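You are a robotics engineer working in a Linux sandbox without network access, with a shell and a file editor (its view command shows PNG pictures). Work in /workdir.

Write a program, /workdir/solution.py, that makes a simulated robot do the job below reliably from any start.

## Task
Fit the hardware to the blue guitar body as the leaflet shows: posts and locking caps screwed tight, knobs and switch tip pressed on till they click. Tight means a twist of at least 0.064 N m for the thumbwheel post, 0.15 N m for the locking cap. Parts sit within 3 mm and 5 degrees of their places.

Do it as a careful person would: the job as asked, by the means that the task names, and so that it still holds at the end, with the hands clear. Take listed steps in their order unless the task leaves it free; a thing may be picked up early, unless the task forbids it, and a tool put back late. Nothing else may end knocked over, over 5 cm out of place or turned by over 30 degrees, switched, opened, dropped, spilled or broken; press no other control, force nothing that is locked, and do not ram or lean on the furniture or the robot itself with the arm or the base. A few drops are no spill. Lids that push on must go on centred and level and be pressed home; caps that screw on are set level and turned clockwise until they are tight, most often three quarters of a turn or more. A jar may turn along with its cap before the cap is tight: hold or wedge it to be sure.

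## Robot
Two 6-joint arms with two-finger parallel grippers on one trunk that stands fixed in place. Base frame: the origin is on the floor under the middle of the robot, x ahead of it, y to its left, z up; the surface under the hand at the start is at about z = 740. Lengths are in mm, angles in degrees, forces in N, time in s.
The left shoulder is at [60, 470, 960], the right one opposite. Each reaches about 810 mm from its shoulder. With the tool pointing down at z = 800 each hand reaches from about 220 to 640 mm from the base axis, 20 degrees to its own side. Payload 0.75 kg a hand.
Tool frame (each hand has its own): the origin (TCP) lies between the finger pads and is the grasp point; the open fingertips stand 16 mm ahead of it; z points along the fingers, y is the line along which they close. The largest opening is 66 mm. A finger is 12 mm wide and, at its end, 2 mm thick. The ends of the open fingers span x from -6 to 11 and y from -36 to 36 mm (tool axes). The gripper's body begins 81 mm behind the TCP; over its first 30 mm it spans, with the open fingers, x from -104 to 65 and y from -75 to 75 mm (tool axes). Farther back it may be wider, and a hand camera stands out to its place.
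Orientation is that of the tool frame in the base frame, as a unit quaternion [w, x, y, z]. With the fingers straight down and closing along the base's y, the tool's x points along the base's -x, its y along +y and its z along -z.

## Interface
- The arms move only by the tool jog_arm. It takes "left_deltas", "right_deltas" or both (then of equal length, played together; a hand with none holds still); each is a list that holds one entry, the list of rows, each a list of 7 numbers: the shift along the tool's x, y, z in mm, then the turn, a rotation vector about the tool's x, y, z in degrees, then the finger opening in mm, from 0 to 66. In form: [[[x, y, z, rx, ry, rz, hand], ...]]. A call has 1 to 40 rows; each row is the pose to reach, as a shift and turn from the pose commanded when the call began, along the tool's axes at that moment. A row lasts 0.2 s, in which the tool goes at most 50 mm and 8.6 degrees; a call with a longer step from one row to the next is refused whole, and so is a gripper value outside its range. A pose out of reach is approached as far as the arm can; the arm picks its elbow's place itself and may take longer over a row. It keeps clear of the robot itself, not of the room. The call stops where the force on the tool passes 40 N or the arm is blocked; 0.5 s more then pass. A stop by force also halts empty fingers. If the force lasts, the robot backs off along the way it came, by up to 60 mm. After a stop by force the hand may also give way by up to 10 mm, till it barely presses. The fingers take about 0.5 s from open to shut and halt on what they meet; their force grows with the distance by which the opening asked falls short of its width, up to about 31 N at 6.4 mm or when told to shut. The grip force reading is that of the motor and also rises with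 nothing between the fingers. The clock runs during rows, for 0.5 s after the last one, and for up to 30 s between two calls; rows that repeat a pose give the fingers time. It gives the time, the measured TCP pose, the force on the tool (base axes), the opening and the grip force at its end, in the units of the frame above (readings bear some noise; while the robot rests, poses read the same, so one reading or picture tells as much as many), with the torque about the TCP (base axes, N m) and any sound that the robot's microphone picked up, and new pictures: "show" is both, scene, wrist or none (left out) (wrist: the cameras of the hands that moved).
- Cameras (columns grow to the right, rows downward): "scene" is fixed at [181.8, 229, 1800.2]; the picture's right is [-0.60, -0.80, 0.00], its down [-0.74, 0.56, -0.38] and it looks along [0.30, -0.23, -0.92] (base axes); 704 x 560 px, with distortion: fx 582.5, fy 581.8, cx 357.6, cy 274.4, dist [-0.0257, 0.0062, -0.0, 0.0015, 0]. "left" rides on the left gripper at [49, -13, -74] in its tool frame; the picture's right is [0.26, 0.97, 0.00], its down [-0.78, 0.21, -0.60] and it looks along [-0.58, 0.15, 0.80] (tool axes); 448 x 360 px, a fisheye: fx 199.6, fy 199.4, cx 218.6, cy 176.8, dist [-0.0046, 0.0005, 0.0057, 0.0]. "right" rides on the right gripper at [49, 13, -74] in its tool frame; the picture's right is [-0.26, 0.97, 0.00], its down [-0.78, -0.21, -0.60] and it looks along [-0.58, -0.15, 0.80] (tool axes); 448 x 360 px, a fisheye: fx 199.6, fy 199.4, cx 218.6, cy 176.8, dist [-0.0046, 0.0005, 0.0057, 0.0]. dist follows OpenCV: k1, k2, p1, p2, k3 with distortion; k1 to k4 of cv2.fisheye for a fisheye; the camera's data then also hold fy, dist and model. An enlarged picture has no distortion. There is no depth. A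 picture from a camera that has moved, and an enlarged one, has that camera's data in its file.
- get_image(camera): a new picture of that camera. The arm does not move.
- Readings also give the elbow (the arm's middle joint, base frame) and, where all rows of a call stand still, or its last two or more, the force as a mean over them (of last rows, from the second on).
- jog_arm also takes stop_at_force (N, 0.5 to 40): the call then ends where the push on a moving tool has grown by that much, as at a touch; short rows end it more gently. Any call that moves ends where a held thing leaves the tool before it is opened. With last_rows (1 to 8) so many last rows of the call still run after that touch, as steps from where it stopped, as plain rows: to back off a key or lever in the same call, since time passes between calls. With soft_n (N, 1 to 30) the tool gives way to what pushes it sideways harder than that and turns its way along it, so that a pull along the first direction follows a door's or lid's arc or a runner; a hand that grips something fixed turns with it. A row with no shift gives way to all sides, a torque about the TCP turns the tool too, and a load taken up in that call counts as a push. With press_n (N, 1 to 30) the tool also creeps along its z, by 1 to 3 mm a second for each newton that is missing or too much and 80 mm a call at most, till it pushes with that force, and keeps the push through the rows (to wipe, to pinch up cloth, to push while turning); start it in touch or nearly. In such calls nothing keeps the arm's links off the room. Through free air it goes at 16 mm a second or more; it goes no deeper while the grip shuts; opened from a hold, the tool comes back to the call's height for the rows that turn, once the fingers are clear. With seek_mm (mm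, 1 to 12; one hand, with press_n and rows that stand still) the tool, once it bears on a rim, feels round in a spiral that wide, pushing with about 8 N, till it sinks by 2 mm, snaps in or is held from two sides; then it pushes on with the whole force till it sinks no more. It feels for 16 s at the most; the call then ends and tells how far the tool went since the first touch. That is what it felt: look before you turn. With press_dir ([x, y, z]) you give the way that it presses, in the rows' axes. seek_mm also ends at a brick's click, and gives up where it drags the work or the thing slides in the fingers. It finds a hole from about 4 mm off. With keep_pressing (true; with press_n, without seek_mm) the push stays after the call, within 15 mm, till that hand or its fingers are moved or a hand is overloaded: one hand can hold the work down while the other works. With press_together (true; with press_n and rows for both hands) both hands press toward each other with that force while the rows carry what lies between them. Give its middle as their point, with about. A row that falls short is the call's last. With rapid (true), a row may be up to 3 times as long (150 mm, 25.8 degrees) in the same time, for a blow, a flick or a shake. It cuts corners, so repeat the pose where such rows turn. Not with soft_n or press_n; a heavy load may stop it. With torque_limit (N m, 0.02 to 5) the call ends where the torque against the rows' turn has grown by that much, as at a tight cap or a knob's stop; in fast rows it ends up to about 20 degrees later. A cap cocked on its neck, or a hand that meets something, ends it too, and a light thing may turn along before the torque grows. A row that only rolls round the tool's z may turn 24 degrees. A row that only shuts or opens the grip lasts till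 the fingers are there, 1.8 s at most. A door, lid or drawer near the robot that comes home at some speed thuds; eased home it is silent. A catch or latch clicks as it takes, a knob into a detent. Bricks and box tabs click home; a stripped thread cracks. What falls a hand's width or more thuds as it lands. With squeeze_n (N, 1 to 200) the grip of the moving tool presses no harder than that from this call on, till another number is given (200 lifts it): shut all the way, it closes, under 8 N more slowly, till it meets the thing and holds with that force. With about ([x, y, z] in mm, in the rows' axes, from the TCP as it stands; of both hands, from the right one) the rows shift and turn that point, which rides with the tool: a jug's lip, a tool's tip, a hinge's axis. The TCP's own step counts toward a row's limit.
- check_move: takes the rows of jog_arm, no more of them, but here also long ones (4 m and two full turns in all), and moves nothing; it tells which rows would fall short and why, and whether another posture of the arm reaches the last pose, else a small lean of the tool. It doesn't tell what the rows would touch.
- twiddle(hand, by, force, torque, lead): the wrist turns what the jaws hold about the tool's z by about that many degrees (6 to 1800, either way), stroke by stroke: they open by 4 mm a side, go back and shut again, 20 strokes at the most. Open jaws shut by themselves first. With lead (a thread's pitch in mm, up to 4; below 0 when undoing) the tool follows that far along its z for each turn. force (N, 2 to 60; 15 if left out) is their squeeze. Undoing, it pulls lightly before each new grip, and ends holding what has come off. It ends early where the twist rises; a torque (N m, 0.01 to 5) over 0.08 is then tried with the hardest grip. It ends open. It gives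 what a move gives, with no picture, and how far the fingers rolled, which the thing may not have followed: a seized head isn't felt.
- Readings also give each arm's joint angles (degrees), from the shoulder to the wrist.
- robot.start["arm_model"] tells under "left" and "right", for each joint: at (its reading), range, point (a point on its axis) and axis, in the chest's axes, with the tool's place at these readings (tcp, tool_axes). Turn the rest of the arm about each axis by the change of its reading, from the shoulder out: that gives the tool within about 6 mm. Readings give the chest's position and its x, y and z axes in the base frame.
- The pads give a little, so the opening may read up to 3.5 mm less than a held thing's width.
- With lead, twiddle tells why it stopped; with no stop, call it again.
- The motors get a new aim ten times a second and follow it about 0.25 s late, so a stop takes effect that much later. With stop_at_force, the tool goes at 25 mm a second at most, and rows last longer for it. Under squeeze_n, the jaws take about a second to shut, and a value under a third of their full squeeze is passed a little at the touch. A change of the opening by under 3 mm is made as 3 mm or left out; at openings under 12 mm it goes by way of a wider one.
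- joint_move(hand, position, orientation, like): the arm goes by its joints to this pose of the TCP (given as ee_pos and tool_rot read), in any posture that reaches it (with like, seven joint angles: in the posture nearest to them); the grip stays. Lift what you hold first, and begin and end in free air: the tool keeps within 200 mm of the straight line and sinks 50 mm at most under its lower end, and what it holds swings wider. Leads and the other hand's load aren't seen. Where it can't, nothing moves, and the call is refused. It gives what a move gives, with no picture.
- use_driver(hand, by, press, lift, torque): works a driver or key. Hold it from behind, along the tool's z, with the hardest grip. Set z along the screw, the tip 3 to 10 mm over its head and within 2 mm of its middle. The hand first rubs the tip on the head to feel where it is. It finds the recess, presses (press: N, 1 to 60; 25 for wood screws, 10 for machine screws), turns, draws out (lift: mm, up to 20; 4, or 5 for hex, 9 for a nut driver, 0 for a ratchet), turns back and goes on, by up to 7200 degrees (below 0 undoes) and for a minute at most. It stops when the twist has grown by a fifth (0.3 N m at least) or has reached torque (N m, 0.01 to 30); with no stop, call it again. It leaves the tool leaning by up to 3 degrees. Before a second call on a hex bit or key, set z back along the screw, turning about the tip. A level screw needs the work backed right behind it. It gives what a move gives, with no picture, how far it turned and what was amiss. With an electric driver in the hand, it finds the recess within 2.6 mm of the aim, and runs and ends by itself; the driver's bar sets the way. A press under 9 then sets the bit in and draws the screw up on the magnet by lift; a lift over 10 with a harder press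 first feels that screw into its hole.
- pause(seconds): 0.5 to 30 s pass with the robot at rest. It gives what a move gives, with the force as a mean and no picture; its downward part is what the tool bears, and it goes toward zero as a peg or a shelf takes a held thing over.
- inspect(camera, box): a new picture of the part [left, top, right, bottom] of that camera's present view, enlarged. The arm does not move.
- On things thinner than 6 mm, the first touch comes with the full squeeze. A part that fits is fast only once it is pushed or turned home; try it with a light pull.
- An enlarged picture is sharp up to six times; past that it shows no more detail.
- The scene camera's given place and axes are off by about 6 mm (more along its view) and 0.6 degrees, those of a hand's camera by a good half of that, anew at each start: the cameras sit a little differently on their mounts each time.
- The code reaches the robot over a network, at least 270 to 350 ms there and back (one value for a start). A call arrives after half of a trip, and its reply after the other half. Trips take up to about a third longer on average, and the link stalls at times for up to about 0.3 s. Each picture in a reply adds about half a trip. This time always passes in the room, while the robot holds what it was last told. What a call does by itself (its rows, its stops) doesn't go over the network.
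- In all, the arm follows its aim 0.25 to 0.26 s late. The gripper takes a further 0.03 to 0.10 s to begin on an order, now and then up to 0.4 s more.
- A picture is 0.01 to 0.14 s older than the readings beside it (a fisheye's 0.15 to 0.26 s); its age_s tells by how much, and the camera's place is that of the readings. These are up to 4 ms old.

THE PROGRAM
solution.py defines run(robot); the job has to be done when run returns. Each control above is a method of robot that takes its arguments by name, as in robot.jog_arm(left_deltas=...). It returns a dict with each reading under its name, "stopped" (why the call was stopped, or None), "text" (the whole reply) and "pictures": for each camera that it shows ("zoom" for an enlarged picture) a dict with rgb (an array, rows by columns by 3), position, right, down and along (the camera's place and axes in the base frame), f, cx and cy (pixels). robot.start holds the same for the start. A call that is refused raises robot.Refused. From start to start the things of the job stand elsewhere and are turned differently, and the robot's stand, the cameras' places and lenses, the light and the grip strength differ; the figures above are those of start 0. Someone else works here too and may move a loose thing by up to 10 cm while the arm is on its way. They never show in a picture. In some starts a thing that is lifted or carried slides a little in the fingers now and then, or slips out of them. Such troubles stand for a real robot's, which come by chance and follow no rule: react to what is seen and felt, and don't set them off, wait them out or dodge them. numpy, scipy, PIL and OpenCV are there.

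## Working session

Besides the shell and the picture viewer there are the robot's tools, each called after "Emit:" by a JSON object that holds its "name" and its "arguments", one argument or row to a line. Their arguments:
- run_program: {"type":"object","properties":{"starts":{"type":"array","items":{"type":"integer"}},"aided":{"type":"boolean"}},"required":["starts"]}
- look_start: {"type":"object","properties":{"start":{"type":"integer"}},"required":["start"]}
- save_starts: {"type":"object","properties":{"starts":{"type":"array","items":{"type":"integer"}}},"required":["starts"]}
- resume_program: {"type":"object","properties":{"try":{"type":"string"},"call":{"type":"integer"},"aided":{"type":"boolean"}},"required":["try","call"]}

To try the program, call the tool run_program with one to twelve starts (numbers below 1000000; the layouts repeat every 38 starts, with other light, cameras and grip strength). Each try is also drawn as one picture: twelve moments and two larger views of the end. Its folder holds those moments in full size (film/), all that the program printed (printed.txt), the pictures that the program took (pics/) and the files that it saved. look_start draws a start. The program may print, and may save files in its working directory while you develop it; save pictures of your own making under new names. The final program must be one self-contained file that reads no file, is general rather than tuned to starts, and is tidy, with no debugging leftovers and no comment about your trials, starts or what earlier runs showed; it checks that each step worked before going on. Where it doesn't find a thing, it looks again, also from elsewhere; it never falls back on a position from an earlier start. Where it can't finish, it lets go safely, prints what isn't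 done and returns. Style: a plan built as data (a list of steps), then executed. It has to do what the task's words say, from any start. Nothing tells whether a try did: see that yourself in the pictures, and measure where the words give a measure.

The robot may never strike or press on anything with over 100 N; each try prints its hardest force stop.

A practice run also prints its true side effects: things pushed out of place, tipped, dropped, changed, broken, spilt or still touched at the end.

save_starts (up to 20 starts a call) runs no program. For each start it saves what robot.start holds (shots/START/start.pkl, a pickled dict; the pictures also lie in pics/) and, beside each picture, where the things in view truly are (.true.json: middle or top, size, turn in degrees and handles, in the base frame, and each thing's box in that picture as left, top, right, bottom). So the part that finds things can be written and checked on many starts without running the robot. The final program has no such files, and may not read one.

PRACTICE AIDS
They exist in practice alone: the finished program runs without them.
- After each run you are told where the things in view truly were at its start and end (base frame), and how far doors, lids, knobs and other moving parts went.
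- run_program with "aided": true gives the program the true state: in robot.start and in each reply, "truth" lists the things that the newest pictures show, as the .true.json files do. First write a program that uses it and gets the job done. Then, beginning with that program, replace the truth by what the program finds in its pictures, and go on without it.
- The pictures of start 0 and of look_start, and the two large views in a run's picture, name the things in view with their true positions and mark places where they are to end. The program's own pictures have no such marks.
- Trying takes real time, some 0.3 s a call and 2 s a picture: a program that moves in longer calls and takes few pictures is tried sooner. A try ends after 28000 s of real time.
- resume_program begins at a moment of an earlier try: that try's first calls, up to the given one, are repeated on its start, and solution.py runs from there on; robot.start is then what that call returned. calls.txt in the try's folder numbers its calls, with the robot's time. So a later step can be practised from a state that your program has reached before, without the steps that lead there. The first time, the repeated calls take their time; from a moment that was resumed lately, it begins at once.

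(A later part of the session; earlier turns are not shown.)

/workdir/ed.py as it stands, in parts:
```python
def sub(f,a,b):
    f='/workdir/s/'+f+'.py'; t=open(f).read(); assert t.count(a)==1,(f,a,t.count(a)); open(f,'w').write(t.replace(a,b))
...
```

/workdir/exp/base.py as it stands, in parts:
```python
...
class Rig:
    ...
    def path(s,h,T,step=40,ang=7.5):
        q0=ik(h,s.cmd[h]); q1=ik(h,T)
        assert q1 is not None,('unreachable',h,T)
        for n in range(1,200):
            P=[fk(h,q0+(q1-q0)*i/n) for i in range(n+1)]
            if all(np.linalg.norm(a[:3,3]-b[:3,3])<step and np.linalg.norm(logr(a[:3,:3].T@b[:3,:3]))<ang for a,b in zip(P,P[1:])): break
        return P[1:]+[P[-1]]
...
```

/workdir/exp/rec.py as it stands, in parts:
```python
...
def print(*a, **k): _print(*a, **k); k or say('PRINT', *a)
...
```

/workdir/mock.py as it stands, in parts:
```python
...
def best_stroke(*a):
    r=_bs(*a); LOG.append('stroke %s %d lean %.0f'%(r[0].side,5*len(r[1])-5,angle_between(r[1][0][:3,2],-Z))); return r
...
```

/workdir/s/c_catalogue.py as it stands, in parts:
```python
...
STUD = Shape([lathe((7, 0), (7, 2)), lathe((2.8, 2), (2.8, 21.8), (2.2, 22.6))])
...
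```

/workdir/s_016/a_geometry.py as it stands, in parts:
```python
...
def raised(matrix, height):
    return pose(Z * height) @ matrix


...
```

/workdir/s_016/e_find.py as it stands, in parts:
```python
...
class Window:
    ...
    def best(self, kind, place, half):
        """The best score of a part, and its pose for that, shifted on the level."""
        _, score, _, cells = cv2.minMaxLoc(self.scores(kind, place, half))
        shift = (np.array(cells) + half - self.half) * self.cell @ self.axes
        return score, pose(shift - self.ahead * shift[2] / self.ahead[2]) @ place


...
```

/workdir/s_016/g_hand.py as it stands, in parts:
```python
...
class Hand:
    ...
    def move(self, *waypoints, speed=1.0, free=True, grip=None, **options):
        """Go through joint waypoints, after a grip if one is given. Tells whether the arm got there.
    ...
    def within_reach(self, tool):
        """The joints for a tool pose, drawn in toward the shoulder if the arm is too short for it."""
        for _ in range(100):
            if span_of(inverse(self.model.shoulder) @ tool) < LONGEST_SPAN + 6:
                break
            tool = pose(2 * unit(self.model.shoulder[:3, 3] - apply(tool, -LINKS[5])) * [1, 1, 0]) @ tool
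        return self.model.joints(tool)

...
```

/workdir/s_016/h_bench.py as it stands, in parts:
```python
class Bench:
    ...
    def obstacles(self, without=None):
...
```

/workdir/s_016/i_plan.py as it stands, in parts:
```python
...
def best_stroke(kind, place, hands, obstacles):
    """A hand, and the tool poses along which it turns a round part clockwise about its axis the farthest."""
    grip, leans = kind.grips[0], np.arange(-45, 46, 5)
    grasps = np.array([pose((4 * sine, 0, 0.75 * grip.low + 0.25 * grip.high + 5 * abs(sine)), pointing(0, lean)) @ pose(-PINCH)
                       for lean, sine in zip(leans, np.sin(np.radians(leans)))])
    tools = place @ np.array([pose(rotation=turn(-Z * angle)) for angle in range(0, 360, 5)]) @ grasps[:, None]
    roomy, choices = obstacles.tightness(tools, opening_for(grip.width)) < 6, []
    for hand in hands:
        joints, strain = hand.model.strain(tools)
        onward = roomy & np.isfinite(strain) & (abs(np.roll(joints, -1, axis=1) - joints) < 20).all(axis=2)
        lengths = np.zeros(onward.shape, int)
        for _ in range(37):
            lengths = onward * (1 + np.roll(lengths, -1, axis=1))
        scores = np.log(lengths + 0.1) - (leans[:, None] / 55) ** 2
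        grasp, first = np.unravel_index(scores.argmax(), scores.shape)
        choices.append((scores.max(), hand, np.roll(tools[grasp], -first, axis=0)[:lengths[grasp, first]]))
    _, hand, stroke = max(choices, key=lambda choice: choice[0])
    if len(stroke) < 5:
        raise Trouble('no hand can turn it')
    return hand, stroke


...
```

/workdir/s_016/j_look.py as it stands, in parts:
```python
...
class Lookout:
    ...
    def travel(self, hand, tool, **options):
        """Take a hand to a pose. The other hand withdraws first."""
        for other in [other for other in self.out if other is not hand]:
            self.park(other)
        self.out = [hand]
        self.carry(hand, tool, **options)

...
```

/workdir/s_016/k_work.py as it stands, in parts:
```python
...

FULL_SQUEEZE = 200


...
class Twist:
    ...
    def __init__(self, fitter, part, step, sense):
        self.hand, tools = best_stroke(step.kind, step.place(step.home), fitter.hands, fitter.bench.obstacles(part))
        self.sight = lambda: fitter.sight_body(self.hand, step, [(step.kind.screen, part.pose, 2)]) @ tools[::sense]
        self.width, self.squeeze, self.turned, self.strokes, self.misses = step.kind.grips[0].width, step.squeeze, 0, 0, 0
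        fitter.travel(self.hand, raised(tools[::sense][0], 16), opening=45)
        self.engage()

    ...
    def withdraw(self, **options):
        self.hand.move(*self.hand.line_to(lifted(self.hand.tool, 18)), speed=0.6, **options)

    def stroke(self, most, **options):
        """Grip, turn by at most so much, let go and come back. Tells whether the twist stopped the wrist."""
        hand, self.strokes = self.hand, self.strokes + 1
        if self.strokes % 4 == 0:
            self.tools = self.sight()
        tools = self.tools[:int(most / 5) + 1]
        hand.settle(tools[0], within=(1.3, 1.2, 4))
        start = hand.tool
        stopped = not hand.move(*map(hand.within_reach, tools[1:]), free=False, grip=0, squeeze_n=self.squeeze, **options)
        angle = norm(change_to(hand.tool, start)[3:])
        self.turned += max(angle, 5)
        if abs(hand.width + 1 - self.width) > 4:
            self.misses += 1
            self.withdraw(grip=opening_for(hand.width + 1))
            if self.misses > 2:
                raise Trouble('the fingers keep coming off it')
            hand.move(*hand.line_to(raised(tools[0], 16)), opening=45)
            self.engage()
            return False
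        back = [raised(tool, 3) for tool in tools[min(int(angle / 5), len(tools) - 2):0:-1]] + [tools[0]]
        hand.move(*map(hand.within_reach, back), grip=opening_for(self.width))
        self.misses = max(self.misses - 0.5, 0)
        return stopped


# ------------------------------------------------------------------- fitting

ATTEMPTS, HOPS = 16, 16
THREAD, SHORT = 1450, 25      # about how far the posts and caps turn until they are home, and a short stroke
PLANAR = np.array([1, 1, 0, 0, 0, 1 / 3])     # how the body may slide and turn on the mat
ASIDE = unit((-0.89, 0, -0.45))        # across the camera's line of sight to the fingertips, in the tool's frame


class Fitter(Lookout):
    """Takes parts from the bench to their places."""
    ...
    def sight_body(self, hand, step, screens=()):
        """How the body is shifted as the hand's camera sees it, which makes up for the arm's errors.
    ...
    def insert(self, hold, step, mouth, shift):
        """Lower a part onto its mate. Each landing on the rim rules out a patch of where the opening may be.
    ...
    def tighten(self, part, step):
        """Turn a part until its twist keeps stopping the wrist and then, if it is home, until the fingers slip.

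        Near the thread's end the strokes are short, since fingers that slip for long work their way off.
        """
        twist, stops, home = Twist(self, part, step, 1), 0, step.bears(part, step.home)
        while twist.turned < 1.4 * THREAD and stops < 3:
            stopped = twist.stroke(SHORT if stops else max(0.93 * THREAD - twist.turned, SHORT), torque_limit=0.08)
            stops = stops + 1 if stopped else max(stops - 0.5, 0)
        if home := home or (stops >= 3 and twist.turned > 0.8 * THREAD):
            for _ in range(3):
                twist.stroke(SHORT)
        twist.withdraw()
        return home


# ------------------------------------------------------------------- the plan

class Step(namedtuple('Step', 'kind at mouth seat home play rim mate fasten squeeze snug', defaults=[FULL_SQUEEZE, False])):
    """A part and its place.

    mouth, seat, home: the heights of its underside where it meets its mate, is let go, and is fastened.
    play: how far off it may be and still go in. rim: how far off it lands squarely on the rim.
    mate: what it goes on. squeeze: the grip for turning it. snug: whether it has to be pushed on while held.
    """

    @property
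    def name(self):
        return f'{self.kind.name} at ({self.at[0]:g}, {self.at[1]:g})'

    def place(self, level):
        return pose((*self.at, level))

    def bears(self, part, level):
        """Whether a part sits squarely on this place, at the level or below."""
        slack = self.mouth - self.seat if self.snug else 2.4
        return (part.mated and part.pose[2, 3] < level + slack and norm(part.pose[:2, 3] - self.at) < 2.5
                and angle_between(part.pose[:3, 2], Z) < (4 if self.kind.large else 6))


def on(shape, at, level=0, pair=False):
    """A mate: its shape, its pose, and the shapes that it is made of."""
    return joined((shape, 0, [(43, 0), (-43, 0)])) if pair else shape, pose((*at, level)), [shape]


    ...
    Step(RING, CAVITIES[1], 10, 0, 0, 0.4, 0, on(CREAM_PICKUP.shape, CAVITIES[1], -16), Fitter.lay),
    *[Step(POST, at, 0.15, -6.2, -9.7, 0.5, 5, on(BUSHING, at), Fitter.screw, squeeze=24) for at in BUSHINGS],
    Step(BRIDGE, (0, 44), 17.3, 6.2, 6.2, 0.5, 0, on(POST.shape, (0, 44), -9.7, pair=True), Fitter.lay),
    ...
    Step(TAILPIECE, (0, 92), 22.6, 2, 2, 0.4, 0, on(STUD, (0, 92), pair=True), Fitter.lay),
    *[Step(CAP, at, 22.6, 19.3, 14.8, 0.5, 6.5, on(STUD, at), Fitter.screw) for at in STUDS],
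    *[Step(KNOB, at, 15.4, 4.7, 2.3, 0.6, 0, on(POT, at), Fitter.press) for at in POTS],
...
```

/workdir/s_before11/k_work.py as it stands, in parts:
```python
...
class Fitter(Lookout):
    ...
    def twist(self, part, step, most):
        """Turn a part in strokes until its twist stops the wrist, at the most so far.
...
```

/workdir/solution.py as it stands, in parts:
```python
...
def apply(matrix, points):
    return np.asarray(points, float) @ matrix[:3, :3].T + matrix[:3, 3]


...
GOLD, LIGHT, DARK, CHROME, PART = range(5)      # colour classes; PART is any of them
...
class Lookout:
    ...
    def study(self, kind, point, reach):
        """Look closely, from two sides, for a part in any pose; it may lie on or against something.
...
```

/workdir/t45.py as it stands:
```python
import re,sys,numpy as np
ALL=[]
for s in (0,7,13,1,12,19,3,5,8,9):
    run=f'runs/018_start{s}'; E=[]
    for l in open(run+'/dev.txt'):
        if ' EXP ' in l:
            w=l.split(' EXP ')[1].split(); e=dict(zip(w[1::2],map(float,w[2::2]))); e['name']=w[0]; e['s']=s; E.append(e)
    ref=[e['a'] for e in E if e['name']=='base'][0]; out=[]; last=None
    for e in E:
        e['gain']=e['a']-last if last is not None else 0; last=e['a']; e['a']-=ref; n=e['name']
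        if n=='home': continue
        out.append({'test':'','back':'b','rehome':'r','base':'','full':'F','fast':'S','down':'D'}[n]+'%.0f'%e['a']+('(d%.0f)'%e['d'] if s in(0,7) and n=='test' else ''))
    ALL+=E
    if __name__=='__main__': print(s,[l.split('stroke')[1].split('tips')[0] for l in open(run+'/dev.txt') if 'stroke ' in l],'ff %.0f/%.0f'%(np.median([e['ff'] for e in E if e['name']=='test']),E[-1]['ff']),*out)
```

```bash
cd /workdir; cat > t46.py <<'E'
from t45 import *
f=lambda e:'s%-2d %s a%3.0f g%3.0f h%4.0f d%.1f t%2.0f x%4.1f z%4.1f>%4.1f F%3.0f>%3.0f tz%.2f w%.1f>%.1f'%(e['s'],e['name'][0],e['a'],e['gain'],e['head'],e['d'],e['tilt'],e['xo'],e['z0'],e['z1'],e['F0'],e['F1'],e['tz'],e['w0'],e['w1'])
for e in ALL:
    if e['s'] not in (0,7) and (e['name']=='down' or e['name']=='test' and e['gain']>2.5): print(f(e))
T=[e for e in ALL if e['s'] in (3,5,8) and e['name']=='test' and e['gain']<2.5]
print('no gain',*['h%.0f/d%.1f/z%.1f'%(e['head'],e['d'],e['z0']) for e in sorted(T,key=lambda e:e['head'])])
E
python3 t46.py
```

```text
s13 d a  6 g  0 h  -5 d2.0 t 0 x 0.0 z-1.1>-1.2 F  0> -1 tz0.15 w18.8>18.8
s13 d a 15 g  9 h  -5 d3.5 t 0 x 0.0 z-2.2>-1.9 F -0> -0 tz0.13 w18.8>18.8
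s13 d a 16 g  1 h  -5 d5.0 t 0 x 0.0 z-2.3>-2.2 F  2>  0 tz0.12 w18.8>19.0
s13 d a 16 g  0 h  -5 d3.5 t 0 x 0.0 z-1.6>-1.9 F -1> -2 tz0.11 w18.8>19.0
s1  d a  8 g  0 h  -5 d2.0 t 0 x 0.0 z-0.8>-1.0 F -1>  1 tz0.11 w18.7>18.9
s1  d a  8 g  0 h  -5 d3.5 t 0 x 0.0 z-0.6>-1.1 F  0>  2 tz0.12 w18.7>18.9
s1  d a 15 g  7 h  -5 d5.0 t 0 x 0.0 z-2.2>-2.2 F  1>  3 tz0.17 w18.7>18.9
s1  d a 15 g  0 h  -5 d3.5 t 0 x 0.0 z-1.9>-1.7 F -1>  2 tz0.13 w18.9>18.9
s12 t a  3 g  3 h 120 d1.6 t 0 x 1.6 z-0.7> 0.1 F -1>  2 tz0.10 w19.2>19.2
s12 d a 13 g  0 h -30 d2.0 t 0 x 0.0 z-0.1>-0.6 F  1>  1 tz0.15 w19.0>19.0
s12 d a 13 g  0 h -30 d3.5 t 0 x 0.0 z-0.4>-0.4 F  2>  2 tz0.15 w18.8>19.0
s12 d a 14 g  1 h -30 d5.0 t 0 x 0.0 z-0.3>-0.2 F  1>  1 tz0.17 w19.0>18.8
s12 d a 15 g  1 h -30 d3.5 t 0 x 0.0 z-0.7>-0.5 F  3>  2 tz0.13 w19.0>19.0
s19 t a 10 g 10 h  86 d2.6 t-5 x 0.9 z-1.7>-2.2 F -0>  1 tz0.26 w17.5>18.1
s19 t a  3 g  4 h 123 d3.7 t 5 x-0.8 z-3.6>-3.9 F  0>  2 tz0.11 w19.3>19.0
s19 d a 10 g  1 h -35 d2.0 t 0 x 0.0 z-2.4>-2.0 F -0>  2 tz0.12 w18.8>19.0
s19 d a 10 g  0 h -35 d3.5 t 0 x 0.0 z-1.7>-1.7 F  0>  4 tz0.10 w18.8>18.9
s19 d a 18 g  8 h -35 d5.0 t 0 x 0.0 z-2.3>-1.8 F  0>  5 tz0.18 w18.8>19.0
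s19 d a 19 g  1 h -35 d3.5 t 0 x 0.0 z-1.9>-1.8 F  0>  2 tz0.14 w19.0>19.0
s3  t a  6 g  6 h  80 d1.5 t 0 x-0.3 z-1.3>-1.9 F -0> -1 tz0.06 w19.0>19.0
s3  t a 12 g 12 h  60 d2.5 t 0 x-2.0 z-1.7>-1.5 F -0>  6 tz0.10 w18.6>19.0
s3  t a  9 g  9 h  25 d1.5 t 0 x 0.6 z-1.9>-1.6 F -2> -0 tz0.10 w19.0>19.0
s3  d a  8 g  0 h  -5 d2.0 t 0 x 0.0 z-0.7>-0.6 F -1>  6 tz0.10 w19.0>19.0
s3  d a 18 g 10 h  -5 d3.5 t 0 x 0.0 z-2.0>-1.9 F  2>  4 tz0.23 w19.0>18.6
s3  d a 20 g  2 h  -5 d5.0 t 0 x 0.0 z-1.9>-2.0 F  2> 10 tz0.18 w18.6>18.6
s3  d a 22 g  2 h  -5 d3.5 t 0 x 0.0 z-1.8>-2.0 F -0>  9 tz0.16 w18.6>18.6
s5  t a  7 g  6 h  50 d1.3 t 0 x-0.5 z-2.5>-2.6 F -2> -0 tz0.07 w18.7>19.1
s5  t a  5 g  6 h  -0 d5.9 t 0 x 1.6 z-2.6>-2.6 F  4>  7 tz0.12 w19.1>18.7
s5  t a  6 g  6 h 120 d5.4 t 0 x-1.7 z-2.4>-2.6 F  1>  3 tz0.19 w19.1>18.7
s5  t a  5 g  6 h  -0 d5.4 t 0 x-1.1 z-2.5>-2.7 F  1>  4 tz0.16 w19.1>18.7
s5  d a 26 g 17 h  -5 d2.0 t 0 x 0.0 z-2.1>-2.3 F -0>  5 tz0.28 w18.3>18.7
s5  d a 29 g  3 h  -5 d3.5 t 0 x 0.0 z-2.2>-2.3 F -0>  6 tz0.27 w18.7>18.3
s5  d a 30 g  1 h  -5 d5.0 t 0 x 0.0 z-0.7>-2.2 F  0>  6 tz0.27 w18.7>18.3
s5  d a 30 g  0 h  -5 d3.5 t 0 x 0.0 z 0.1>-1.1 F  0>  1 tz0.14 w18.7>18.7
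s8  t a  4 g  4 h  55 d2.9 t 0 x-1.6 z-1.4>-2.0 F -1>  8 tz0.06 w19.2>18.9
s8  t a  5 g  4 h  25 d2.2 t 0 x-1.0 z-0.8>-1.8 F -1>  0 tz0.11 w19.2>18.9
s8  t a  6 g  5 h  25 d4.2 t 0 x 1.6 z-1.6>-1.6 F -0> -0 tz0.12 w19.2>18.9
s8  d a  9 g  0 h  -5 d2.0 t 0 x 0.0 z-1.0> 1.0 F -1> -0 tz0.11 w18.9>18.9
s8  d a 20 g 11 h  -5 d3.5 t 0 x 0.0 z-1.8>-1.7 F -1>  2 tz0.10 w18.6>18.9
s8  d a 21 g  1 h  -5 d5.0 t 0 x 0.0 z-1.8>-1.6 F -0>  1 tz0.07 w18.9>18.9
s8  d a 21 g  0 h  -5 d3.5 t 0 x 0.0 z-1.7>-1.7 F  1>  1 tz0.11 w18.9>18.9
s9  d a  8 g  0 h  -5 d2.0 t 0 x 0.0 z-0.3>-0.3 F  0> -2 tz0.08 w19.1>19.1
s9  d a  9 g  1 h  -5 d3.5 t 0 x 0.0 z-2.1>-2.2 F  5> -1 tz0.10 w19.1>19.1
s9  d a 12 g  3 h  -5 d5.0 t 0 x 0.0 z-2.2>-2.2 F  2> -1 tz0.14 w19.1>19.1
s9  d a 12 g  0 h  -5 d3.5 t 0 x 0.0 z-1.8>-1.6 F -1> -0 tz0.13 w19.1>19.1
no gain h-15/d3.0/z-0.1 h-15/d2.5/z0.4 h-15/d3.9/z-2.8 h-15/d1.2/z-0.6 h-15/d4.3/z-1.3 h-15/d2.0/z0.8 h-15/d2.1/z-1.0 h-0/d3.9/z-0.5 h25/d2.0/z0.3 h25/d2.9/z0.5 h50/d1.2/z-0.2 h50/d1.3/z-0.3 h55/d5.3/z-0.7 h60/d1.8/z-1.8 h80/d2.2/z2.6 h80/d2.4/z-3.9 h80/d5.9/z-3.5 h80/d2.3/z-3.0 h90/d5.0/z-3.8 h90/d3.0/z-0.6 h120/d1.9/z2.1 h120/d4.1/z-3.8
```

```bash
cd /workdir; python3 - <<'E'
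from ed import *
f='s/k_work.py'
sub(f,"FULL_SQUEEZE = 200\n","FULL_SQUEEZE, MILD_SQUEEZE = 200, 24\n")
sub(f,"""[(step.kind.screen, part.pose, 2)]) @ tools[::sense]
        self.width, self.squeeze, self.turned, self.strokes, self.misses = step.kind.grips[0].width, step.squeeze, 0, 0, 0
""","""[(step.kind.screen, part.pose, 2)]) @ tools[::sense][self.first:]
        self.width, self.squeeze = step.kind.grips[0].width, step.squeeze
        self.first = self.turned = self.strokes = self.misses = 0
""")
sub(f,'''    def stroke(self, most, **options):
        """Grip, turn by at most so much, let go and come back. Tells whether the twist stopped the wrist."""
''','''    def stroke(self, most, deeper=0, **options):
        """Grip, turn by at most so much, let go and come back. Tells whether the twist stopped the wrist."""
''')
sub(f,"""        start = hand.tool
        stopped = not hand.move(*map(hand.within_reach, tools[1:]), free=False, grip=0, squeeze_n=self.squeeze, **options)
""","""        entry, *path = [hand.within_reach(raised(tool, -deeper)) for tool in tools]
        if deeper:
            hand.move(entry, speed=0.5, free=False)
        start = hand.tool
        stopped = not hand.move(*path, free=False, grip=0, squeeze_n=self.squeeze, **options)
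""")
sub(f,"""        self.misses = max(self.misses - 0.5, 0)
        return stopped
""","""        self.misses = max(self.misses - 0.5, 0)
        return stopped

    def clinch(self, deeper):
        \"\"\"Make a few strokes with the fingertips down on the bar that the part clamps, where they bite best.\"\"\"
        self.first = abs(self.tools[:max(len(self.tools) - 7, 1), 0, 1]).argmax()
        self.hand.move(*[self.hand.within_reach(raised(tool, 3)) for tool in self.tools[:self.first + 1]])
        self.tools, self.squeeze = self.tools[self.first:], MILD_SQUEEZE
        for _ in range(3):
            self.stroke(35, deeper)
""")
sub(f,"""                twist.stroke(SHORT)
        twist.withdraw()
""","""                twist.stroke(SHORT)
            if step.ledge:
                twist.clinch(step.ledge)
        twist.withdraw()
""")
sub(f,"""class Step(namedtuple('Step', 'kind at mouth seat home play rim mate fasten squeeze snug', defaults=[FULL_SQUEEZE, False])):""",
"""class Step(namedtuple('Step', 'kind at mouth seat home play rim mate fasten squeeze ledge snug',
                      defaults=[FULL_SQUEEZE, 0, False])):""")
sub(f,"""    mate: what it goes on. squeeze: the grip for turning it. snug: whether it has to be pushed on while held.
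""","""    mate: what it goes on. squeeze: the grip for turning it. ledge: how much deeper the fingertips bear on what it clamps.
    snug: whether it has to be pushed on while held.
""")
sub(f,"Fitter.screw, squeeze=24)","Fitter.screw, squeeze=MILD_SQUEEZE)")
sub(f,"on(STUD, at), Fitter.screw) for","on(STUD, at), Fitter.screw, ledge=5) for")
E
diff s/k_work.py s_016/k_work.py | grep -c .; awk 'length>130{print FILENAME": "FNR": "length}' s/*.py; cat t46.py >/dev/null; python3 - <<'E'
import sys; sys.path.insert(0,'/workdir')
from t45 import *
for s in (13,1,12,19,9,3,5,8): print(s, sorted({int(e['head']) for e in ALL if e['s']==s}))
E
```

```text
0
s/e_find.py: 90: 131
s/k_work.py: 198: 131
13 [-15, -13, -5, 0, 2, 25, 50, 78, 80, 82]
1 [-17, -16, -6, -5, -4, 60, 80, 81, 117, 119]
12 [-33, -30, -28, 72, 75, 120]
19 [-35, -32, -21, 86, 89, 90, 123, 129]
9 [-30, -29, -14, -5, -1, 1, 26, 50, 78, 79, 80, 81]
3 [-15, -5, 0, 25, 60, 80, 100, 120]
5 [-20, -15, -5, 0, 40, 50, 90, 120]
8 [-15, -5, 25, 55, 80, 95, 120]Traceback (most recent call last):
  File "<stdin>", line 3, in <module>
  File "/workdir/ed.py", line 2, in sub
    f='/workdir/s/'+f+'.py'; t=open(f).read(); assert t.count(a)==1,(f,a,t.count(a)); open(f,'w').write(t.replace(a,b))
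                               ~~~~^^^
FileNotFoundError: [Errno 2] No such file or directory: '/workdir/s/s/k_work.py.py'
```

```bash
cd /workdir; python3 - <<'E'
from ed import *
f='k_work'
sub(f,"FULL_SQUEEZE = 200\n","FULL_SQUEEZE, MILD_SQUEEZE = 200, 24\n")
sub(f,"""        self.hand, tools = best_stroke(step.kind, step.place(step.home), fitter.hands, fitter.bench.obstacles(part))
        self.sight = lambda: fitter.sight_body(self.hand, step, [(step.kind.screen, part.pose, 2)]) @ tools[::sense]
        self.width, self.squeeze, self.turned, self.strokes, self.misses = step.kind.grips[0].width, step.squeeze, 0, 0, 0
        fitter.travel(self.hand, raised(tools[::sense][0], 16), opening=45)
""","""        self.hand, arc = best_stroke(step.kind, step.place(step.home), fitter.hands, fitter.bench.obstacles(part))
        self.arc, self.width, self.squeeze = arc[::sense], step.kind.grips[0].width, step.squeeze
        self.sight = lambda: fitter.sight_body(self.hand, step, [(step.kind.screen, part.pose, 2)]) @ self.arc
        self.turned = self.strokes = self.misses = 0
        fitter.travel(self.hand, raised(self.arc[0], 16), opening=45)
""")
sub(f,'''    def stroke(self, most, **options):
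        """Grip, turn by at most so much, let go and come back. Tells whether the twist stopped the wrist."""
''','''    def stroke(self, most, deeper=0, **options):
        """Grip, turn by at most so much, let go and come back. Tells whether the twist stopped the wrist."""
''')
sub(f,"""        start = hand.tool
        stopped = not hand.move(*map(hand.within_reach, tools[1:]), free=False, grip=0, squeeze_n=self.squeeze, **options)
""","""        entry, *path = [hand.within_reach(raised(tool, -deeper)) for tool in tools]
        if deeper:
            hand.move(entry, speed=0.5, free=False)
        start = hand.tool
        stopped = not hand.move(*path, free=False, grip=0, squeeze_n=self.squeeze, **options)
""")
sub(f,"""        self.misses = max(self.misses - 0.5, 0)
        return stopped
""","""        self.misses = max(self.misses - 0.5, 0)
        return stopped

    def clinch(self, deeper):
        \"\"\"Make a few strokes with the fingertips down on the bar that the part clamps, where they bite best.\"\"\"
        along = abs(self.arc[:-5, :3, 1] @ X).argmax()
        self.hand.move(*[self.hand.within_reach(raised(tool, 3)) for tool in self.tools[:along + 1]])
        self.arc, self.tools, self.squeeze = self.arc[along:], self.tools[along:], MILD_SQUEEZE
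        for _ in range(3):
            self.stroke(35, deeper)
""")
sub(f,"""                twist.stroke(SHORT)
        twist.withdraw()
""","""                twist.stroke(SHORT)
            if step.ledge:
                twist.clinch(step.ledge)
        twist.withdraw()
""")
sub(f,"""class Step(namedtuple('Step', 'kind at mouth seat home play rim mate fasten squeeze snug', defaults=[FULL_SQUEEZE, False])):""",
"""class Step(namedtuple('Step', 'kind at mouth seat home play rim mate fasten squeeze ledge snug',
                      defaults=[FULL_SQUEEZE, 0, False])):""")
sub(f,"""    mate: what it goes on. squeeze: the grip for turning it. snug: whether it has to be pushed on while held.
""","""    mate: what it goes on. squeeze: the grip for turning it. ledge: how much deeper the fingertips go to bear on
    what it clamps. snug: whether it has to be pushed on while held.
""")
sub(f,"Fitter.screw, squeeze=24)","Fitter.screw, squeeze=MILD_SQUEEZE)")
sub(f,"on(STUD, at), Fitter.screw) for","on(STUD, at), Fitter.screw, ledge=5) for")
sub('i_plan',"if len(stroke) < 5:","if len(stroke) < 6:")
E
diff s/k_work.py s_016/k_work.py | grep -c .; grep -n "def raised" -A3 s/a_geometry.py; sed -i "s/sys._getframe(3).f_locals\['self'\].turned/sys._getframe(3).f_locals['self'].turned/" mock.py; (timeout 560 python3 mock.py runs/015_start30/state_647_13.pkl 'range(13,20)' 2>&1 | cut -c1-200) & (timeout 560 python3 mock.py runs/014_start10/state_*_0.pkl 'range(9)' 2>&1 | cut -c1-200); wait
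```

```text
57
72:def raised(matrix, height):
73-    return pose(Z * height) @ matrix
74-
75-
13 tailpiece at (0, 92) sim 78 cpu 1 [r via 0>0] [l F 15>15] l45/156
14 locking cap at (43, 92) sim 254 cpu 2 [r F 45>45] r32/136 stroke left 135 lean 20 n23/1670
15 locking cap at (-43, 92) sim 258 cpu 1 [r F 37>38] r32/136 stroke left 180 lean 0 n21/1700
16 knob at (-92, 18) sim 60 cpu 1 [r F 38>38] r22/140
17 knob at (-108, 72) sim 85 cpu 2 [r via 22>32] [r F 35>53] r44/139
18 knob at (-92, 128) sim 78 cpu 8 [r F 28>60] r44/139
19 switch tip at (78, -144) sim 45 cpu 1 [r F 34>53] r44/136
0 black pickup at (0, 0) sim 45 cpu 1 [l F 53>53] l31/156
1 cream pickup at (0, -88) sim 76 cpu 2 [l via 39>45] [r F 38>38] r31/156
2 pickup ring at (0, 0) sim 47 cpu 1 [l F 44>45] l33/153
3 pickup ring at (0, -88) sim 73 cpu 1 [l via 1>0] [r F 30>30] r46/153
4 thumbwheel post at (43, 44) sim 281 cpu 3 [r via 15>28] [r F 9>38] r43/142 stroke left 80 lean 35 n27/1595
5 thumbwheel post at (-43, 44) sim 261 cpu 3 [r via 26>15] [r F 45>45] r30/143 stroke left 125 lean 20 n21/1595
6 bridge at (0, 44) sim 81 cpu 17 [r F 38>38] r32/156
7 saddle at (26.25, 44) sim 46 cpu 1 [l F 30>30] l44/134
8 saddle at (15.75, 44) sim 35 cpu 1 [l F 30>30] l44/134
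```

```bash
cd /workdir; cat s/j_look.py; cat s/h_bench.py
```

```text
# ------------------------------------------------------------------- looking

SIGHT = unit((-0.15, 0, 1))        # a line of sight that passes the fingers, in the tool's frame
STANCES = np.array([pointing(heading, lean) for heading in range(0, 360, 15) for lean in range(-42, 60, 10)])
CALIBRATION_POSES = [(60, 150, 0, 0), (70, 95, 80, 10), (20, 110, 150, -25), (90, 135, -75, 15), (30, 95, -140, -30),
                     (150, 110, 0, 35), (120, 185, 0, -20), (10, 85, 20, 40)]     # back, up, heading, lean
SURVEY_POINTS = [(x, y) for y in (335, -345) for x in (-115, 25, 165)]
INNER_POINTS = [(0, 110), (0, -100), (-150, 0), (170, 0), (-130, 170), (170, 170), (-130, -180), (170, -180)]
OUTER_POINTS = [(x, side * y) for side in (1, -1) for x, y in ((280, 230), (280, 410), (90, 490), (-100, 490))]
HUNTING_GROUNDS = SURVEY_POINTS + INNER_POINTS + OUTER_POINTS
NOOKS = np.array([(0, 0, 12), (0, -88, 12), (0, 70, 12), (0, -157, -10)], float)      # where a survey sees too little


class Lookout:
    """Moves the hands about the bench and looks at it."""

    def __init__(self, robot):
        self.bench, self.hands = Bench(), [Hand(robot, side) for side in SIDES]
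        self.bench.platform = 190 + self.hands[0].model.shoulder[0, 3] - 60
        self.out, self.looks = list(self.hands), []

    def idle(self):
        return [hand for hand in self.hands if hand not in self.out]

    def park(self, hand):
        self.out.remove(hand)
        self.carry(hand, hand.model.shoulder @ Hand.HOME)

    def travel(self, hand, tool, **options):
        """Take a hand to a pose. The other hand withdraws first."""
        for other in [other for other in self.out if other is not hand]:
            self.park(other)
        self.out = [hand]
        self.carry(hand, tool, **options)

    def carry(self, hand, tool, **options):
        """Move a hand over the bench; after a stop, higher and more slowly. It opens only where there is room."""
        if options.get('opening', 0) > hand.opening:
            room = self.bench.obstacles().headroom(hand.tool, options['opening'])
            if room < 3:
                hand.move(*hand.line_to(lifted(hand.tool, min(6 - room, 40))), speed=0.6)
        for speed, margin in ((1, 12), (0.5, 30), (0.3, 60)):
            if hand.move(*self.way(hand, tool, max(hand.width, options.get('opening', 0)), margin), speed=speed, **options):
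                return
        raise Trouble(f'the {hand.side} arm is held up on its way')

    def way(self, hand, tool, opening, margin):
        """Joint waypoints on the lowest level at which the gripper and its load pass over everything."""
        obstacles, start, goal = self.bench.obstacles(), hand.tool, hand.within_reach(tool)
        load = apply(hand.hold.seat, hand.hold.kind.shape.points[::12]) if hand.hold else np.zeros((0, 3))
        for level in np.r_[-100, np.arange(-20, 260, 20)]:
            ends = [hand.within_reach(raised(end, max(level - end[2, 3], 0))) for end in (start, tool)]
            between = np.linspace(*ends, int(abs(ends[1] - ends[0]).max() / 1.5) + 2) + hand.model.bend(goal)
            tools = hand.model.shoulder @ np.array([forward(joints) for joints in between])
            away = np.min([norm(tools[:, :2, 3] - end[:2, 3], axis=1) + 60 * norm(tools[:, :3, :2] - end[:3, :2], axis=(1, 2))
                           for end in (start, tool)], axis=0) > 6
            if (obstacles.headroom(tools[away], opening, load) > margin).all():
                break
        return [joints for joints, end in zip(ends, (start, tool)) if level > end[2, 3]] + [goal]

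    def prepare(self):
        """Calibrate both hands, find the leaflet and take stock of the parts."""
        left, right = self.hands
        views = self.calibrate(right)
        left.model.errors[left.model.SHIFT] = right.model.errors[right.model.SHIFT]
        views += self.calibrate(left)
        self.bench.platform = 130 + left.model.shoulder[0, 3]
        leaflet, score = find_leaflet(views)
        if score > 0.6:
            self.bench.leaflet, self.bench.leaflet_width = leaflet, 1
        for point in SURVEY_POINTS:
            self.survey(point)

    def calibrate(self, hand):
        """Learn where the hand truly is from pictures of the body and of its own fingers."""
        model, views = hand.model, []
        for back, height, heading, lean in CALIBRATION_POSES:
            outward = unit(-model.shoulder[:3, 3] * [1, 1, 0])
            tool = pose(Z * height - outward * back, pointing(bearing(outward) - heading * SIDES[hand.side], lean))
            joints = hand.within_reach(tool)
            if (joints < JOINT_RANGE[0]).any() or (joints > JOINT_RANGE[1]).any():
                continue
            self.travel(hand, tool, show='wrist', opening=66)
            view, place = hand.view_of(hand.reply['pictures'][hand.side], []), np.eye(4)
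            if len(views) < 3:
                view.use(blueness(view.rgb) * 100)
                place = fit([view], BODY, find_body(view)[0], [30, 30, 10, 5, 5, 5], 30).pose
                view.use(view.rgb)
            found = fit([view], BODY, place, [30, 30, 10, 5, 5, 5], 8)
            if found.score > 0.45 and found.seen > 25:
                model.note(view.joints, inverse(view.camera) @ found.pose, model.weigh(found, view.eye, model.PLAY))
                model.solve()
                views.append(view)
        if len(views) < 5:
            raise Trouble(f'the {hand.side} camera does not find the guitar body')
        self.find_fingers(hand)
        for view in views:
            view.camera, view.screens = model.camera(view.joints), [(gripper_shape(66), model.tool(view.joints), 3)]
        hand.light = light_in(views)
        for view in views:
            view.light = hand.light
        return views

    def find_fingers(self, hand):
        hand.grip(24)
        view = hand.zoom(apply(hand.tool, ball(PINCH - 8 * Z, 24)), detail=10)
        view.camera, view.screens = hand.model.mount, []
        spread = np.diag([0.1, 0.1, 0.6, 0.15, 0.15, 0.4]) ** 2
        spread[:3, :3] += hand.model.covariance[hand.model.MOUNT, hand.model.MOUNT][:3, :3]
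        found = fit([view], fingertips(hand.width), np.eye(4), 4 * spread, 20)
        if found.score > 0.4:
            play = np.r_[0.1, 0.1, 0.6, 0.3, 0.3, 0.5]
            hand.model.note(None, inverse(view.camera) @ found.pose, hand.model.weigh(found, view.eye, play))
            hand.model.solve()

    def look_at(self, point, distance, slant):
        """Bring a hand to where it sees a point, from another direction than in earlier looks."""
        obstacles, choices, sights = self.bench.obstacles(), [], STANCES @ SIGHT
        stale = sum(4 * ramp(norm(sights - sight, axis=1), 0.7, 0.2) for at, sight in self.looks if norm(at - point) < 60)
        for hand, further in itertools.product(self.hands, (1, 1.3, 1.7)):
            tools, eyes = np.tile(np.eye(4), (len(STANCES), 1, 1)), point - distance * further * sights
            tools[:, :3, :3], tools[:, :3, 3] = STANCES, eyes - STANCES @ hand.model.mount[:3, 3]
            joints, costs = hand.model.strain(tools)
            costs += (abs(np.degrees(np.arccos(-sights[:, 2])) - slant) / 20 + 4 * (further - 1) + 2 * (hand not in self.out)
                      + np.nan_to_num(abs(joints - hand.joints)).max(axis=1) / 60 + 5 * ~obstacles.in_sight(eyes, point))
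            costs = np.where(obstacles.headroom(tools, 66) > 12, costs + stale, np.inf)
            choices.append((costs.min(), len(choices), hand, tools[costs.argmin()]))
        cost, _, hand, tool = min(choices)
        if np.isinf(cost):
            raise Trouble('no camera can get near')
        self.travel(hand, tool, opening=66)
        self.looks.append((point, tool[:3, :3] @ SIGHT))
        return hand

    def picture(self, hand, point, radius, kind=None):
        """A classified view of a point's surroundings from where the hand is, for all parts or for one kind."""
        view = hand.zoom(ball(point, radius), [(LEAFLET_SHAPE, self.bench.leaflet, 8)])
        if kind is None:
            classify(view, self.bench.solids())
        else:
            single_out(view, kind, self.bench.solids(lambda part: kind.shares_hue(part.kind)))
        return view

    def survey(self, point):
        """Look over the surroundings of a point, and take note of the parts that were not known. Gives the view."""
        point = np.array([*point[:2], GROUND.at(point)], float)
        hand = self.look_at(point, 250, 22)
        wide = self.picture(hand, point, 135)
        tried = [middle_of(part) for part in self.bench.loose if not part.kind.large]
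        hide(wide, self.bench.solids(), 4)
        large = find_parts([wide], large=True)
        self.bench.note(large)
        for part in large:
            with contextlib.suppress(Trouble):
                self.look_again(hand, part)
        while spots := [spot for pixel, size, _, whole in patches(wide) for spot in [wide.on_level(pixel, MAT + 5)]
                        if (whole or size < 30) and size < 60 and all(norm(spot - other) > 12 for other in tried)
                        and angle_between(wide.eye - spot, Z) < 50]:
            tried.append(spots[0])
            self.bench.note(find_parts([self.picture(hand, spots[0], 40), wide], large=False))
        return wide

    def look_again(self, hand, part):
        """Bring what is known of a loose part up to date. Gives it as it lies now, and the view.

        The better it was seen before, the better another pose has to match to take its place.
        """
        kind, middle = part.kind, middle_of(part)
        self.bench.forget(part)
        view = self.picture(hand, middle, kind.radius + 18, kind if part.studied else None)
        if part.studied:
            found = fit([view], kind.shape, part.pose, [1.5, 1.5, 1, 2, 2, 3], reach_for(kind, part.pose, view))
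            best = rated(kind, found, [view])._replace(studied=True)
        else:
            same = refine(kind, part.pose, [view])
            other = best_of(search(rival, [view], view.project(middle), 10) for rival in KINDS if kind.resembles(rival))
            best = other if other.score > max(same.score, (same.score + part.score) / 2) + 0.06 else same
        seen = best.score > (0.3 if part.studied else 0.45)
        self.bench.note([best] * int(seen))
        if not seen or best.kind is not kind:
            raise Trouble('it is not where it was')
        return best, view

    def study(self, kind, point, reach):
        """Look closely, from two sides, for a part in any pose; it may lie on or against something.

        Takes note of the best match of that kind or of one like it, and gives it if it is good.
        """
        hand = self.look_at(point, 125 + 1.5 * kind.radius, 10)
        first = self.picture(hand, point, kind.radius + reach, kind)
        guesses = loose_guesses(kind, first, point, reach)
        if not guesses or guesses[0].score < 0.35:
            return None
        point = middle_of(guesses[0])
        views = [first, self.picture(self.look_at(point, 125 + 1.5 * kind.radius, 35), point, kind.radius + 25, kind)]
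        own = triangulated(guesses, views)
        others = [triangulated(loose_guesses(rival, first, middle_of(own), 8), views) for rival in kind.rivals()]
        best = best_of([own, *filter(None, others)])
        if best.score < 0.47:
            return None
        self.bench.note([best])
        return best

    def suspects(self, kind, view, point, trusted):
        """What may yet be a part of a kind around a surveyed point: weak matches, rivals under a trusted score, and nooks."""
        weak = [match_patch(kind, [view], *patch[:3]) for patch in patches(view)]
        weak = sorted([part for part in weak if part.score > 0.3], key=lambda part: -part.score)[:2]
        doubtful = [part for part in self.bench.loose if part.kind in kind.rivals() and part.score < trusted]
        nooks = [Found(kind, pose(nook - kind.middle), 0) for nook in NOOKS]
        return weak + [part for part in doubtful + nooks if norm(middle_of(part)[:2] - point[:2]) < 105]

    def hunt(self, kind, points, afresh=False):
        """Look around one point after another until one more part of a kind is known, and studied.

        afresh: whether to forget first what was thought to lie there.
        """
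        known, tried = self.bench.of_kind(kind), []
        for point in np.array(points, float):
            self.bench.loose = [part for part in self.bench.loose if not afresh or norm(middle_of(part)[:2] - point[:2]) > 70]
            with contextlib.suppress(Trouble):
                view = self.survey(point)
                new = [part for part in self.bench.of_kind(kind) if not any(part is other for other in known)]
                for suspect in new + [part for part in self.suspects(kind, view, point, 1 if afresh else 0.62)
                                      if all(norm(middle_of(part) - other) > 12 for other in tried)]:
                    tried.append(middle_of(suspect))
                    self.bench.forget(suspect)
                    if not self.study(kind, tried[-1], 22 if suspect.score else 50):
                        self.bench.note([suspect] * int(suspect.score > 0.55 or suspect.kind is not kind))
                    if len(self.bench.of_kind(kind)) > len(known):
                        return


class Bench:
    """What is known of the things on the bench."""

    def __init__(self):
        self.loose, self.fitted = [], []
        self.leaflet, self.leaflet_width = pose((190, 0, 0)), 1.8
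        self.platform = -240

    def screens(self, without=()):
        """What may hide the body's landmarks from a camera."""
        return [(part.kind.screen, part.pose, 1) for part in self.fitted if part.kind.shape not in without]

    def note(self, parts):
        """Add loose parts, in place of those that were thought to lie there."""
        def displaces(part, other):
            if part.kind.resembles(other.kind):
                return norm(middle_of(other) - middle_of(part)) < 7
            back = inverse(part.pose)
            return other.kind.radius < part.kind.radius and part.kind.screen.hides(
                apply(back, [middle_of(other)]), apply(back, middle_of(other) - 99 * Z), 1)[0]

        for part in parts:
            self.loose = [other for other in self.loose if not displaces(part, other)] + [part]

    def mate(self, part=None):
        """Note the one part that is on its place but not yet fitted, or that there is none."""
        self.loose = [other for other in self.loose if not other.mated] + [part] * (part is not None)
        return part

    def of_kind(self, kind):
        return [part for part in self.loose if part.kind is kind]

    def forget(self, part):
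        self.loose = [other for other in self.loose if other is not part]

    def solids(self, heeded=lambda part: True):
        return FITTINGS + [apply(part.pose, piece) for part in self.loose + self.fitted if heeded(part)
                           for piece in part.kind.pieces]

    def obstacles(self, without=None):
        relief = Relief(GROUND.heights)
        for solid in self.solids(lambda part: part is not without):
            relief.add(solid)
        for back in range(-4, 145, 4):
            half = 212 * self.leaflet_width + 6
            relief.add(apply(self.leaflet, oblong(90, half, TABLE + 1.8 * (back + 8), (back + 90, 0))))
        relief.add(oblong(200, 700, 45, (self.platform - 200, 0)))
        relief.add(oblong(700, 50, 600, (0, WALL - 50)))
        return Obstacles(relief)


class Obstacles:
    """Tells how much room a gripper has."""

    def __init__(self, relief):
        self.relief, self.near, self.wary, self.wide = relief, *(relief.widened(margin) for margin in (1, 3, 9))

    def clearance(self, relief, tools, points):
        points = np.swapaxes(tools[..., :3, :3].astype(np.float32) @ points.T.astype(np.float32)
                             + tools[..., :3, 3:].astype(np.float32), -1, -2)
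        return (points[..., 2] - relief.at(points)).min(axis=-1)

    def tightness(self, tools, opening):
        """How tight it is around the gripper at each pose; infinite if it touches something."""
        fingers = finger_points(opening)
        least = np.minimum(self.clearance(self.near, tools, fingers), self.clearance(self.wide, tools, HOUSING) - 3)
        costs = 0.6 * ramp(least, 2, 0.4) + (self.clearance(self.wary, tools, fingers) < 0) + (least < 0.4) * (6 - 2 * least)
        return np.where(least > -1.5, costs, np.inf)

    def headroom(self, tools, opening, load=np.zeros((0, 3))):
        """How high the gripper and its load are over everything near them."""
        return self.clearance(self.wide, tools, np.vstack([finger_points(opening)[::2], HOUSING, load]))

    def in_sight(self, eyes, point):
        """Whether nothing rises into the lines from a point to the eyes."""
        lines = point + unit(eyes - point)[..., None, :] * np.geomspace(22, 250, 24)[:, None]
        return (lines[..., 2] > self.wary.at(lines)).all(axis=-1)
```

```bash
cd /workdir; python3 lint.py 1 | tail; diff s_016/b_shapes.py s/b_shapes.py; diff s_016/c_catalogue.py s/c_catalogue.py; diff s_016/d_view.py s/d_view.py; sed -n 1,30p s/a_geometry.py; awk 'length>130{print FILENAME": "FNR": "$0}' s/*.py; grep -n -i "start [0-9]\|trial\|debug\|earlier run\|open(" s/*.py
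```

```text
attr? self mouth 2319
attr? self SPREAD 979
attr? self SHIFT 984
attr? self FLEX 991
attr? self OFFSET 1007
attr? self CORNER 506
attr? self CORNER 497
attr? self SIZE 507
attr? self SIZE 507
attr? self OFFSET 1002
28c28
<     """Convex solids, and closed outlines that face the way their points wind."""
---
>     """Convex solids, and closed outlines that face the way their points wind. Along its blanks no edge may show."""
30c30
<     def __init__(self, solids, outlines=(), spacing=1.0):
---
>     def __init__(self, solids, outlines=(), spacing=1.0, blanks=()):
31a32
>         self.blank = Shape([], blanks, spacing) if blanks else None
62c62
<     def __init__(self, name, solids, paint, rests, grips, outlines=(), odd_rests=()):
---
>     def __init__(self, name, solids, paint, rests, grips, outlines=(), odd_rests=(), blanks=()):
69c69
<         self.shape = Shape(solids, outlines, max(self.radius / 20, 0.5))
---
>         self.shape = Shape(solids, outlines, max(self.radius / 20, 0.5), blanks)
131c131,132
< CAP = Kind('locking cap', [lathe((10.1, 0), (10.1, 10.6), (9, 11.9))], [(GOLD, lathe((10.1, 0), (10.1, 11.9), sides=20))],
---
> CAP = Kind('locking cap', [lathe((9.1, 0), (10.1, 1), (10.1, 10.5), (9, 11.9))],
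>            [(GOLD, lathe((10.1, 0), (10.1, 11.9), sides=20))],
133c134
<            [circle(3.3, 0, sides=16)[::-1]], odd_rests=[180 * Y])
---
>            [circle(4, 0, sides=16)[::-1]] * 2, odd_rests=[180 * Y], blanks=[circle(4, 11.9, sides=16)] * 3)
139c139,144
<     return Fit(place, np.average(match.max(axis=1), weights=edges.weights), information, edges.weights.sum())
---
>     score, seen = np.average(match.max(axis=1), weights=edges.weights), edges.weights.sum()
>     if blank := shape.blank:
>         facing = [view for view in views if unit(apply(inverse(place), view.eye) - blank.points[0]) @ blank.left[0] > 0.25]
>         against = fit(facing, blank, place, [0.3, 0.3, 0.3, 0.5, 0.5, 0.5], 3)
>         score -= max(against.score - 0.2, 0) * against.seen / seen
>     return Fit(place, score, information, seen)
"""Fits the hardware to the guitar body.

All poses are 4 x 4 matrices in the guitar's frame: the origin is the middle of the
bridge pickup's cavity on the body's top, z points up and the neck lies toward -y.
Lengths are in mm, angles in degrees.
"""
import contextlib
import functools
import itertools
from collections import namedtuple

import cv2
import numpy as np
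from scipy.optimize import least_squares
from scipy.spatial import ConvexHull
from scipy.spatial.transform import Rotation


class Trouble(Exception):
    """A step did not work out."""


# ------------------------------------------------------------------ geometry

X, Y, Z = np.eye(3)
norm = np.linalg.norm


def unit(v):
    return np.asarray(v, float) / (norm(v, axis=-1, keepdims=True) + 1e-12)
s/e_find.py: 90:         masks = {colour: (paint == colour) * np.where(mirrored & (colour == CHROME), 0.015, 1) for colour in (*kind.colours, PART)}
s/k_work.py: 210:                 if (part := self.study(step.kind, apply(step.place(step.mouth), step.kind.middle), 35)) and part.kind is step.kind:
```

```bash
cd /workdir; python3 - <<'E'
from ed import *
sub('k_work',"""                if (part := self.study(step.kind, apply(step.place(step.mouth), step.kind.middle), 35)) and part.kind is step.kind:
                    return part
""","""                part = self.study(step.kind, apply(step.place(step.mouth), step.kind.middle), 35)
                if part and part.kind is step.kind:
                    return part
""")
sub('e_find',"""        masks = {colour: (paint == colour) * np.where(mirrored & (colour == CHROME), 0.015, 1) for colour in (*kind.colours, PART)}
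""","""        masks = {colour: (paint == colour) * np.where(mirrored & (colour == CHROME), 0.015, 1)
                 for colour in (*kind.colours, PART)}
""")
E
sed -n 112,146p s/d_view.py; rm -rf s_019; cp -r s s_019; python3 build.py; cp solution.py final_019.py; tail -5 solution.py; python3 -c "import solution; print(len(solution.PLAN))"
```

```text
    expected = start if expected is None else expected
    prior = np.diag([*np.ones(6), 1 / 0.4, shape.radius / 0.3]) ** 2     # also unknown: the blur's width, the exact size
    prior[:6, :6] = np.linalg.inv(np.diag(np.square(spread)) if np.ndim(spread) == 1 else spread)
    place, looks = start, np.zeros(2)
    while True:
        reach = max(reach, 3)
        sampled = [(view, view.edges_of(shape, place)) for view in views]
        sampled = [(edges, *view.edges_near(edges, reach)) for view, edges in sampled if len(edges.points)]
        if not sampled:
            return Fit(place, 0.0, np.zeros((6, 6)), 0.0)
        edges = Edges(*map(np.concatenate, zip(*[sample[0] for sample in sampled])))
        offsets, strengths = (np.vstack([sample[k] for sample in sampled]) for k in (1, 2))
        rates = np.c_[edges.slopes, np.radians(np.cross(edges.points - place[:3, 3], edges.slopes)), edges.outward,
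                      ((edges.points - apply(place, shape.points.mean(axis=0))) * edges.slopes).sum(axis=1)]
        pull = prior @ np.r_[change_to(expected, place), 0, 0]
        change = np.r_[np.zeros(6), looks]
        for width in np.geomspace(reach / 2.2, reach / 4.5, 5):
            match = strengths * np.exp(-0.5 * ((offsets - (rates @ change)[:, None]) / width) ** 2)
            share = match / (match.sum(axis=1, keepdims=True) + 0.15) * edges.weights[:, None] / width ** 2
            information = rates.T @ (rates * share.sum(axis=1, keepdims=True))
            change = np.linalg.solve(information + prior, rates.T @ (share * offsets).sum(axis=1) + pull)
        place, looks = moved(place, change[:6]), change[6:]
        if reach == 3:
            break
        reach /= 1.7
    match = strengths * np.exp(-0.5 * (offsets - (rates @ change)[:, None]) ** 2)
    information = information[:6, :6] - information[:6, 6:] @ np.linalg.solve((information + prior)[6:, 6:], information[6:, :6])
    score, seen = np.average(match.max(axis=1), weights=edges.weights), edges.weights.sum()
    if blank := shape.blank:
        facing = [view for view in views if unit(apply(inverse(place), view.eye) - blank.points[0]) @ blank.left[0] > 0.25]
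        against = fit(facing, blank, place, [0.3, 0.3, 0.3, 0.5, 0.5, 0.5], 3)
        score -= max(against.score - 0.2, 0) * against.seen / seen
    return Fit(place, score, information, seen)

2380 lines
        print(f'Stopped: {trouble}. Not done: ' + ', '.join(step.name for step in remaining))
    with contextlib.suppress(Trouble):
        fitter.empty_hands()
        for hand in list(fitter.out):
            fitter.park(hand)
20
```

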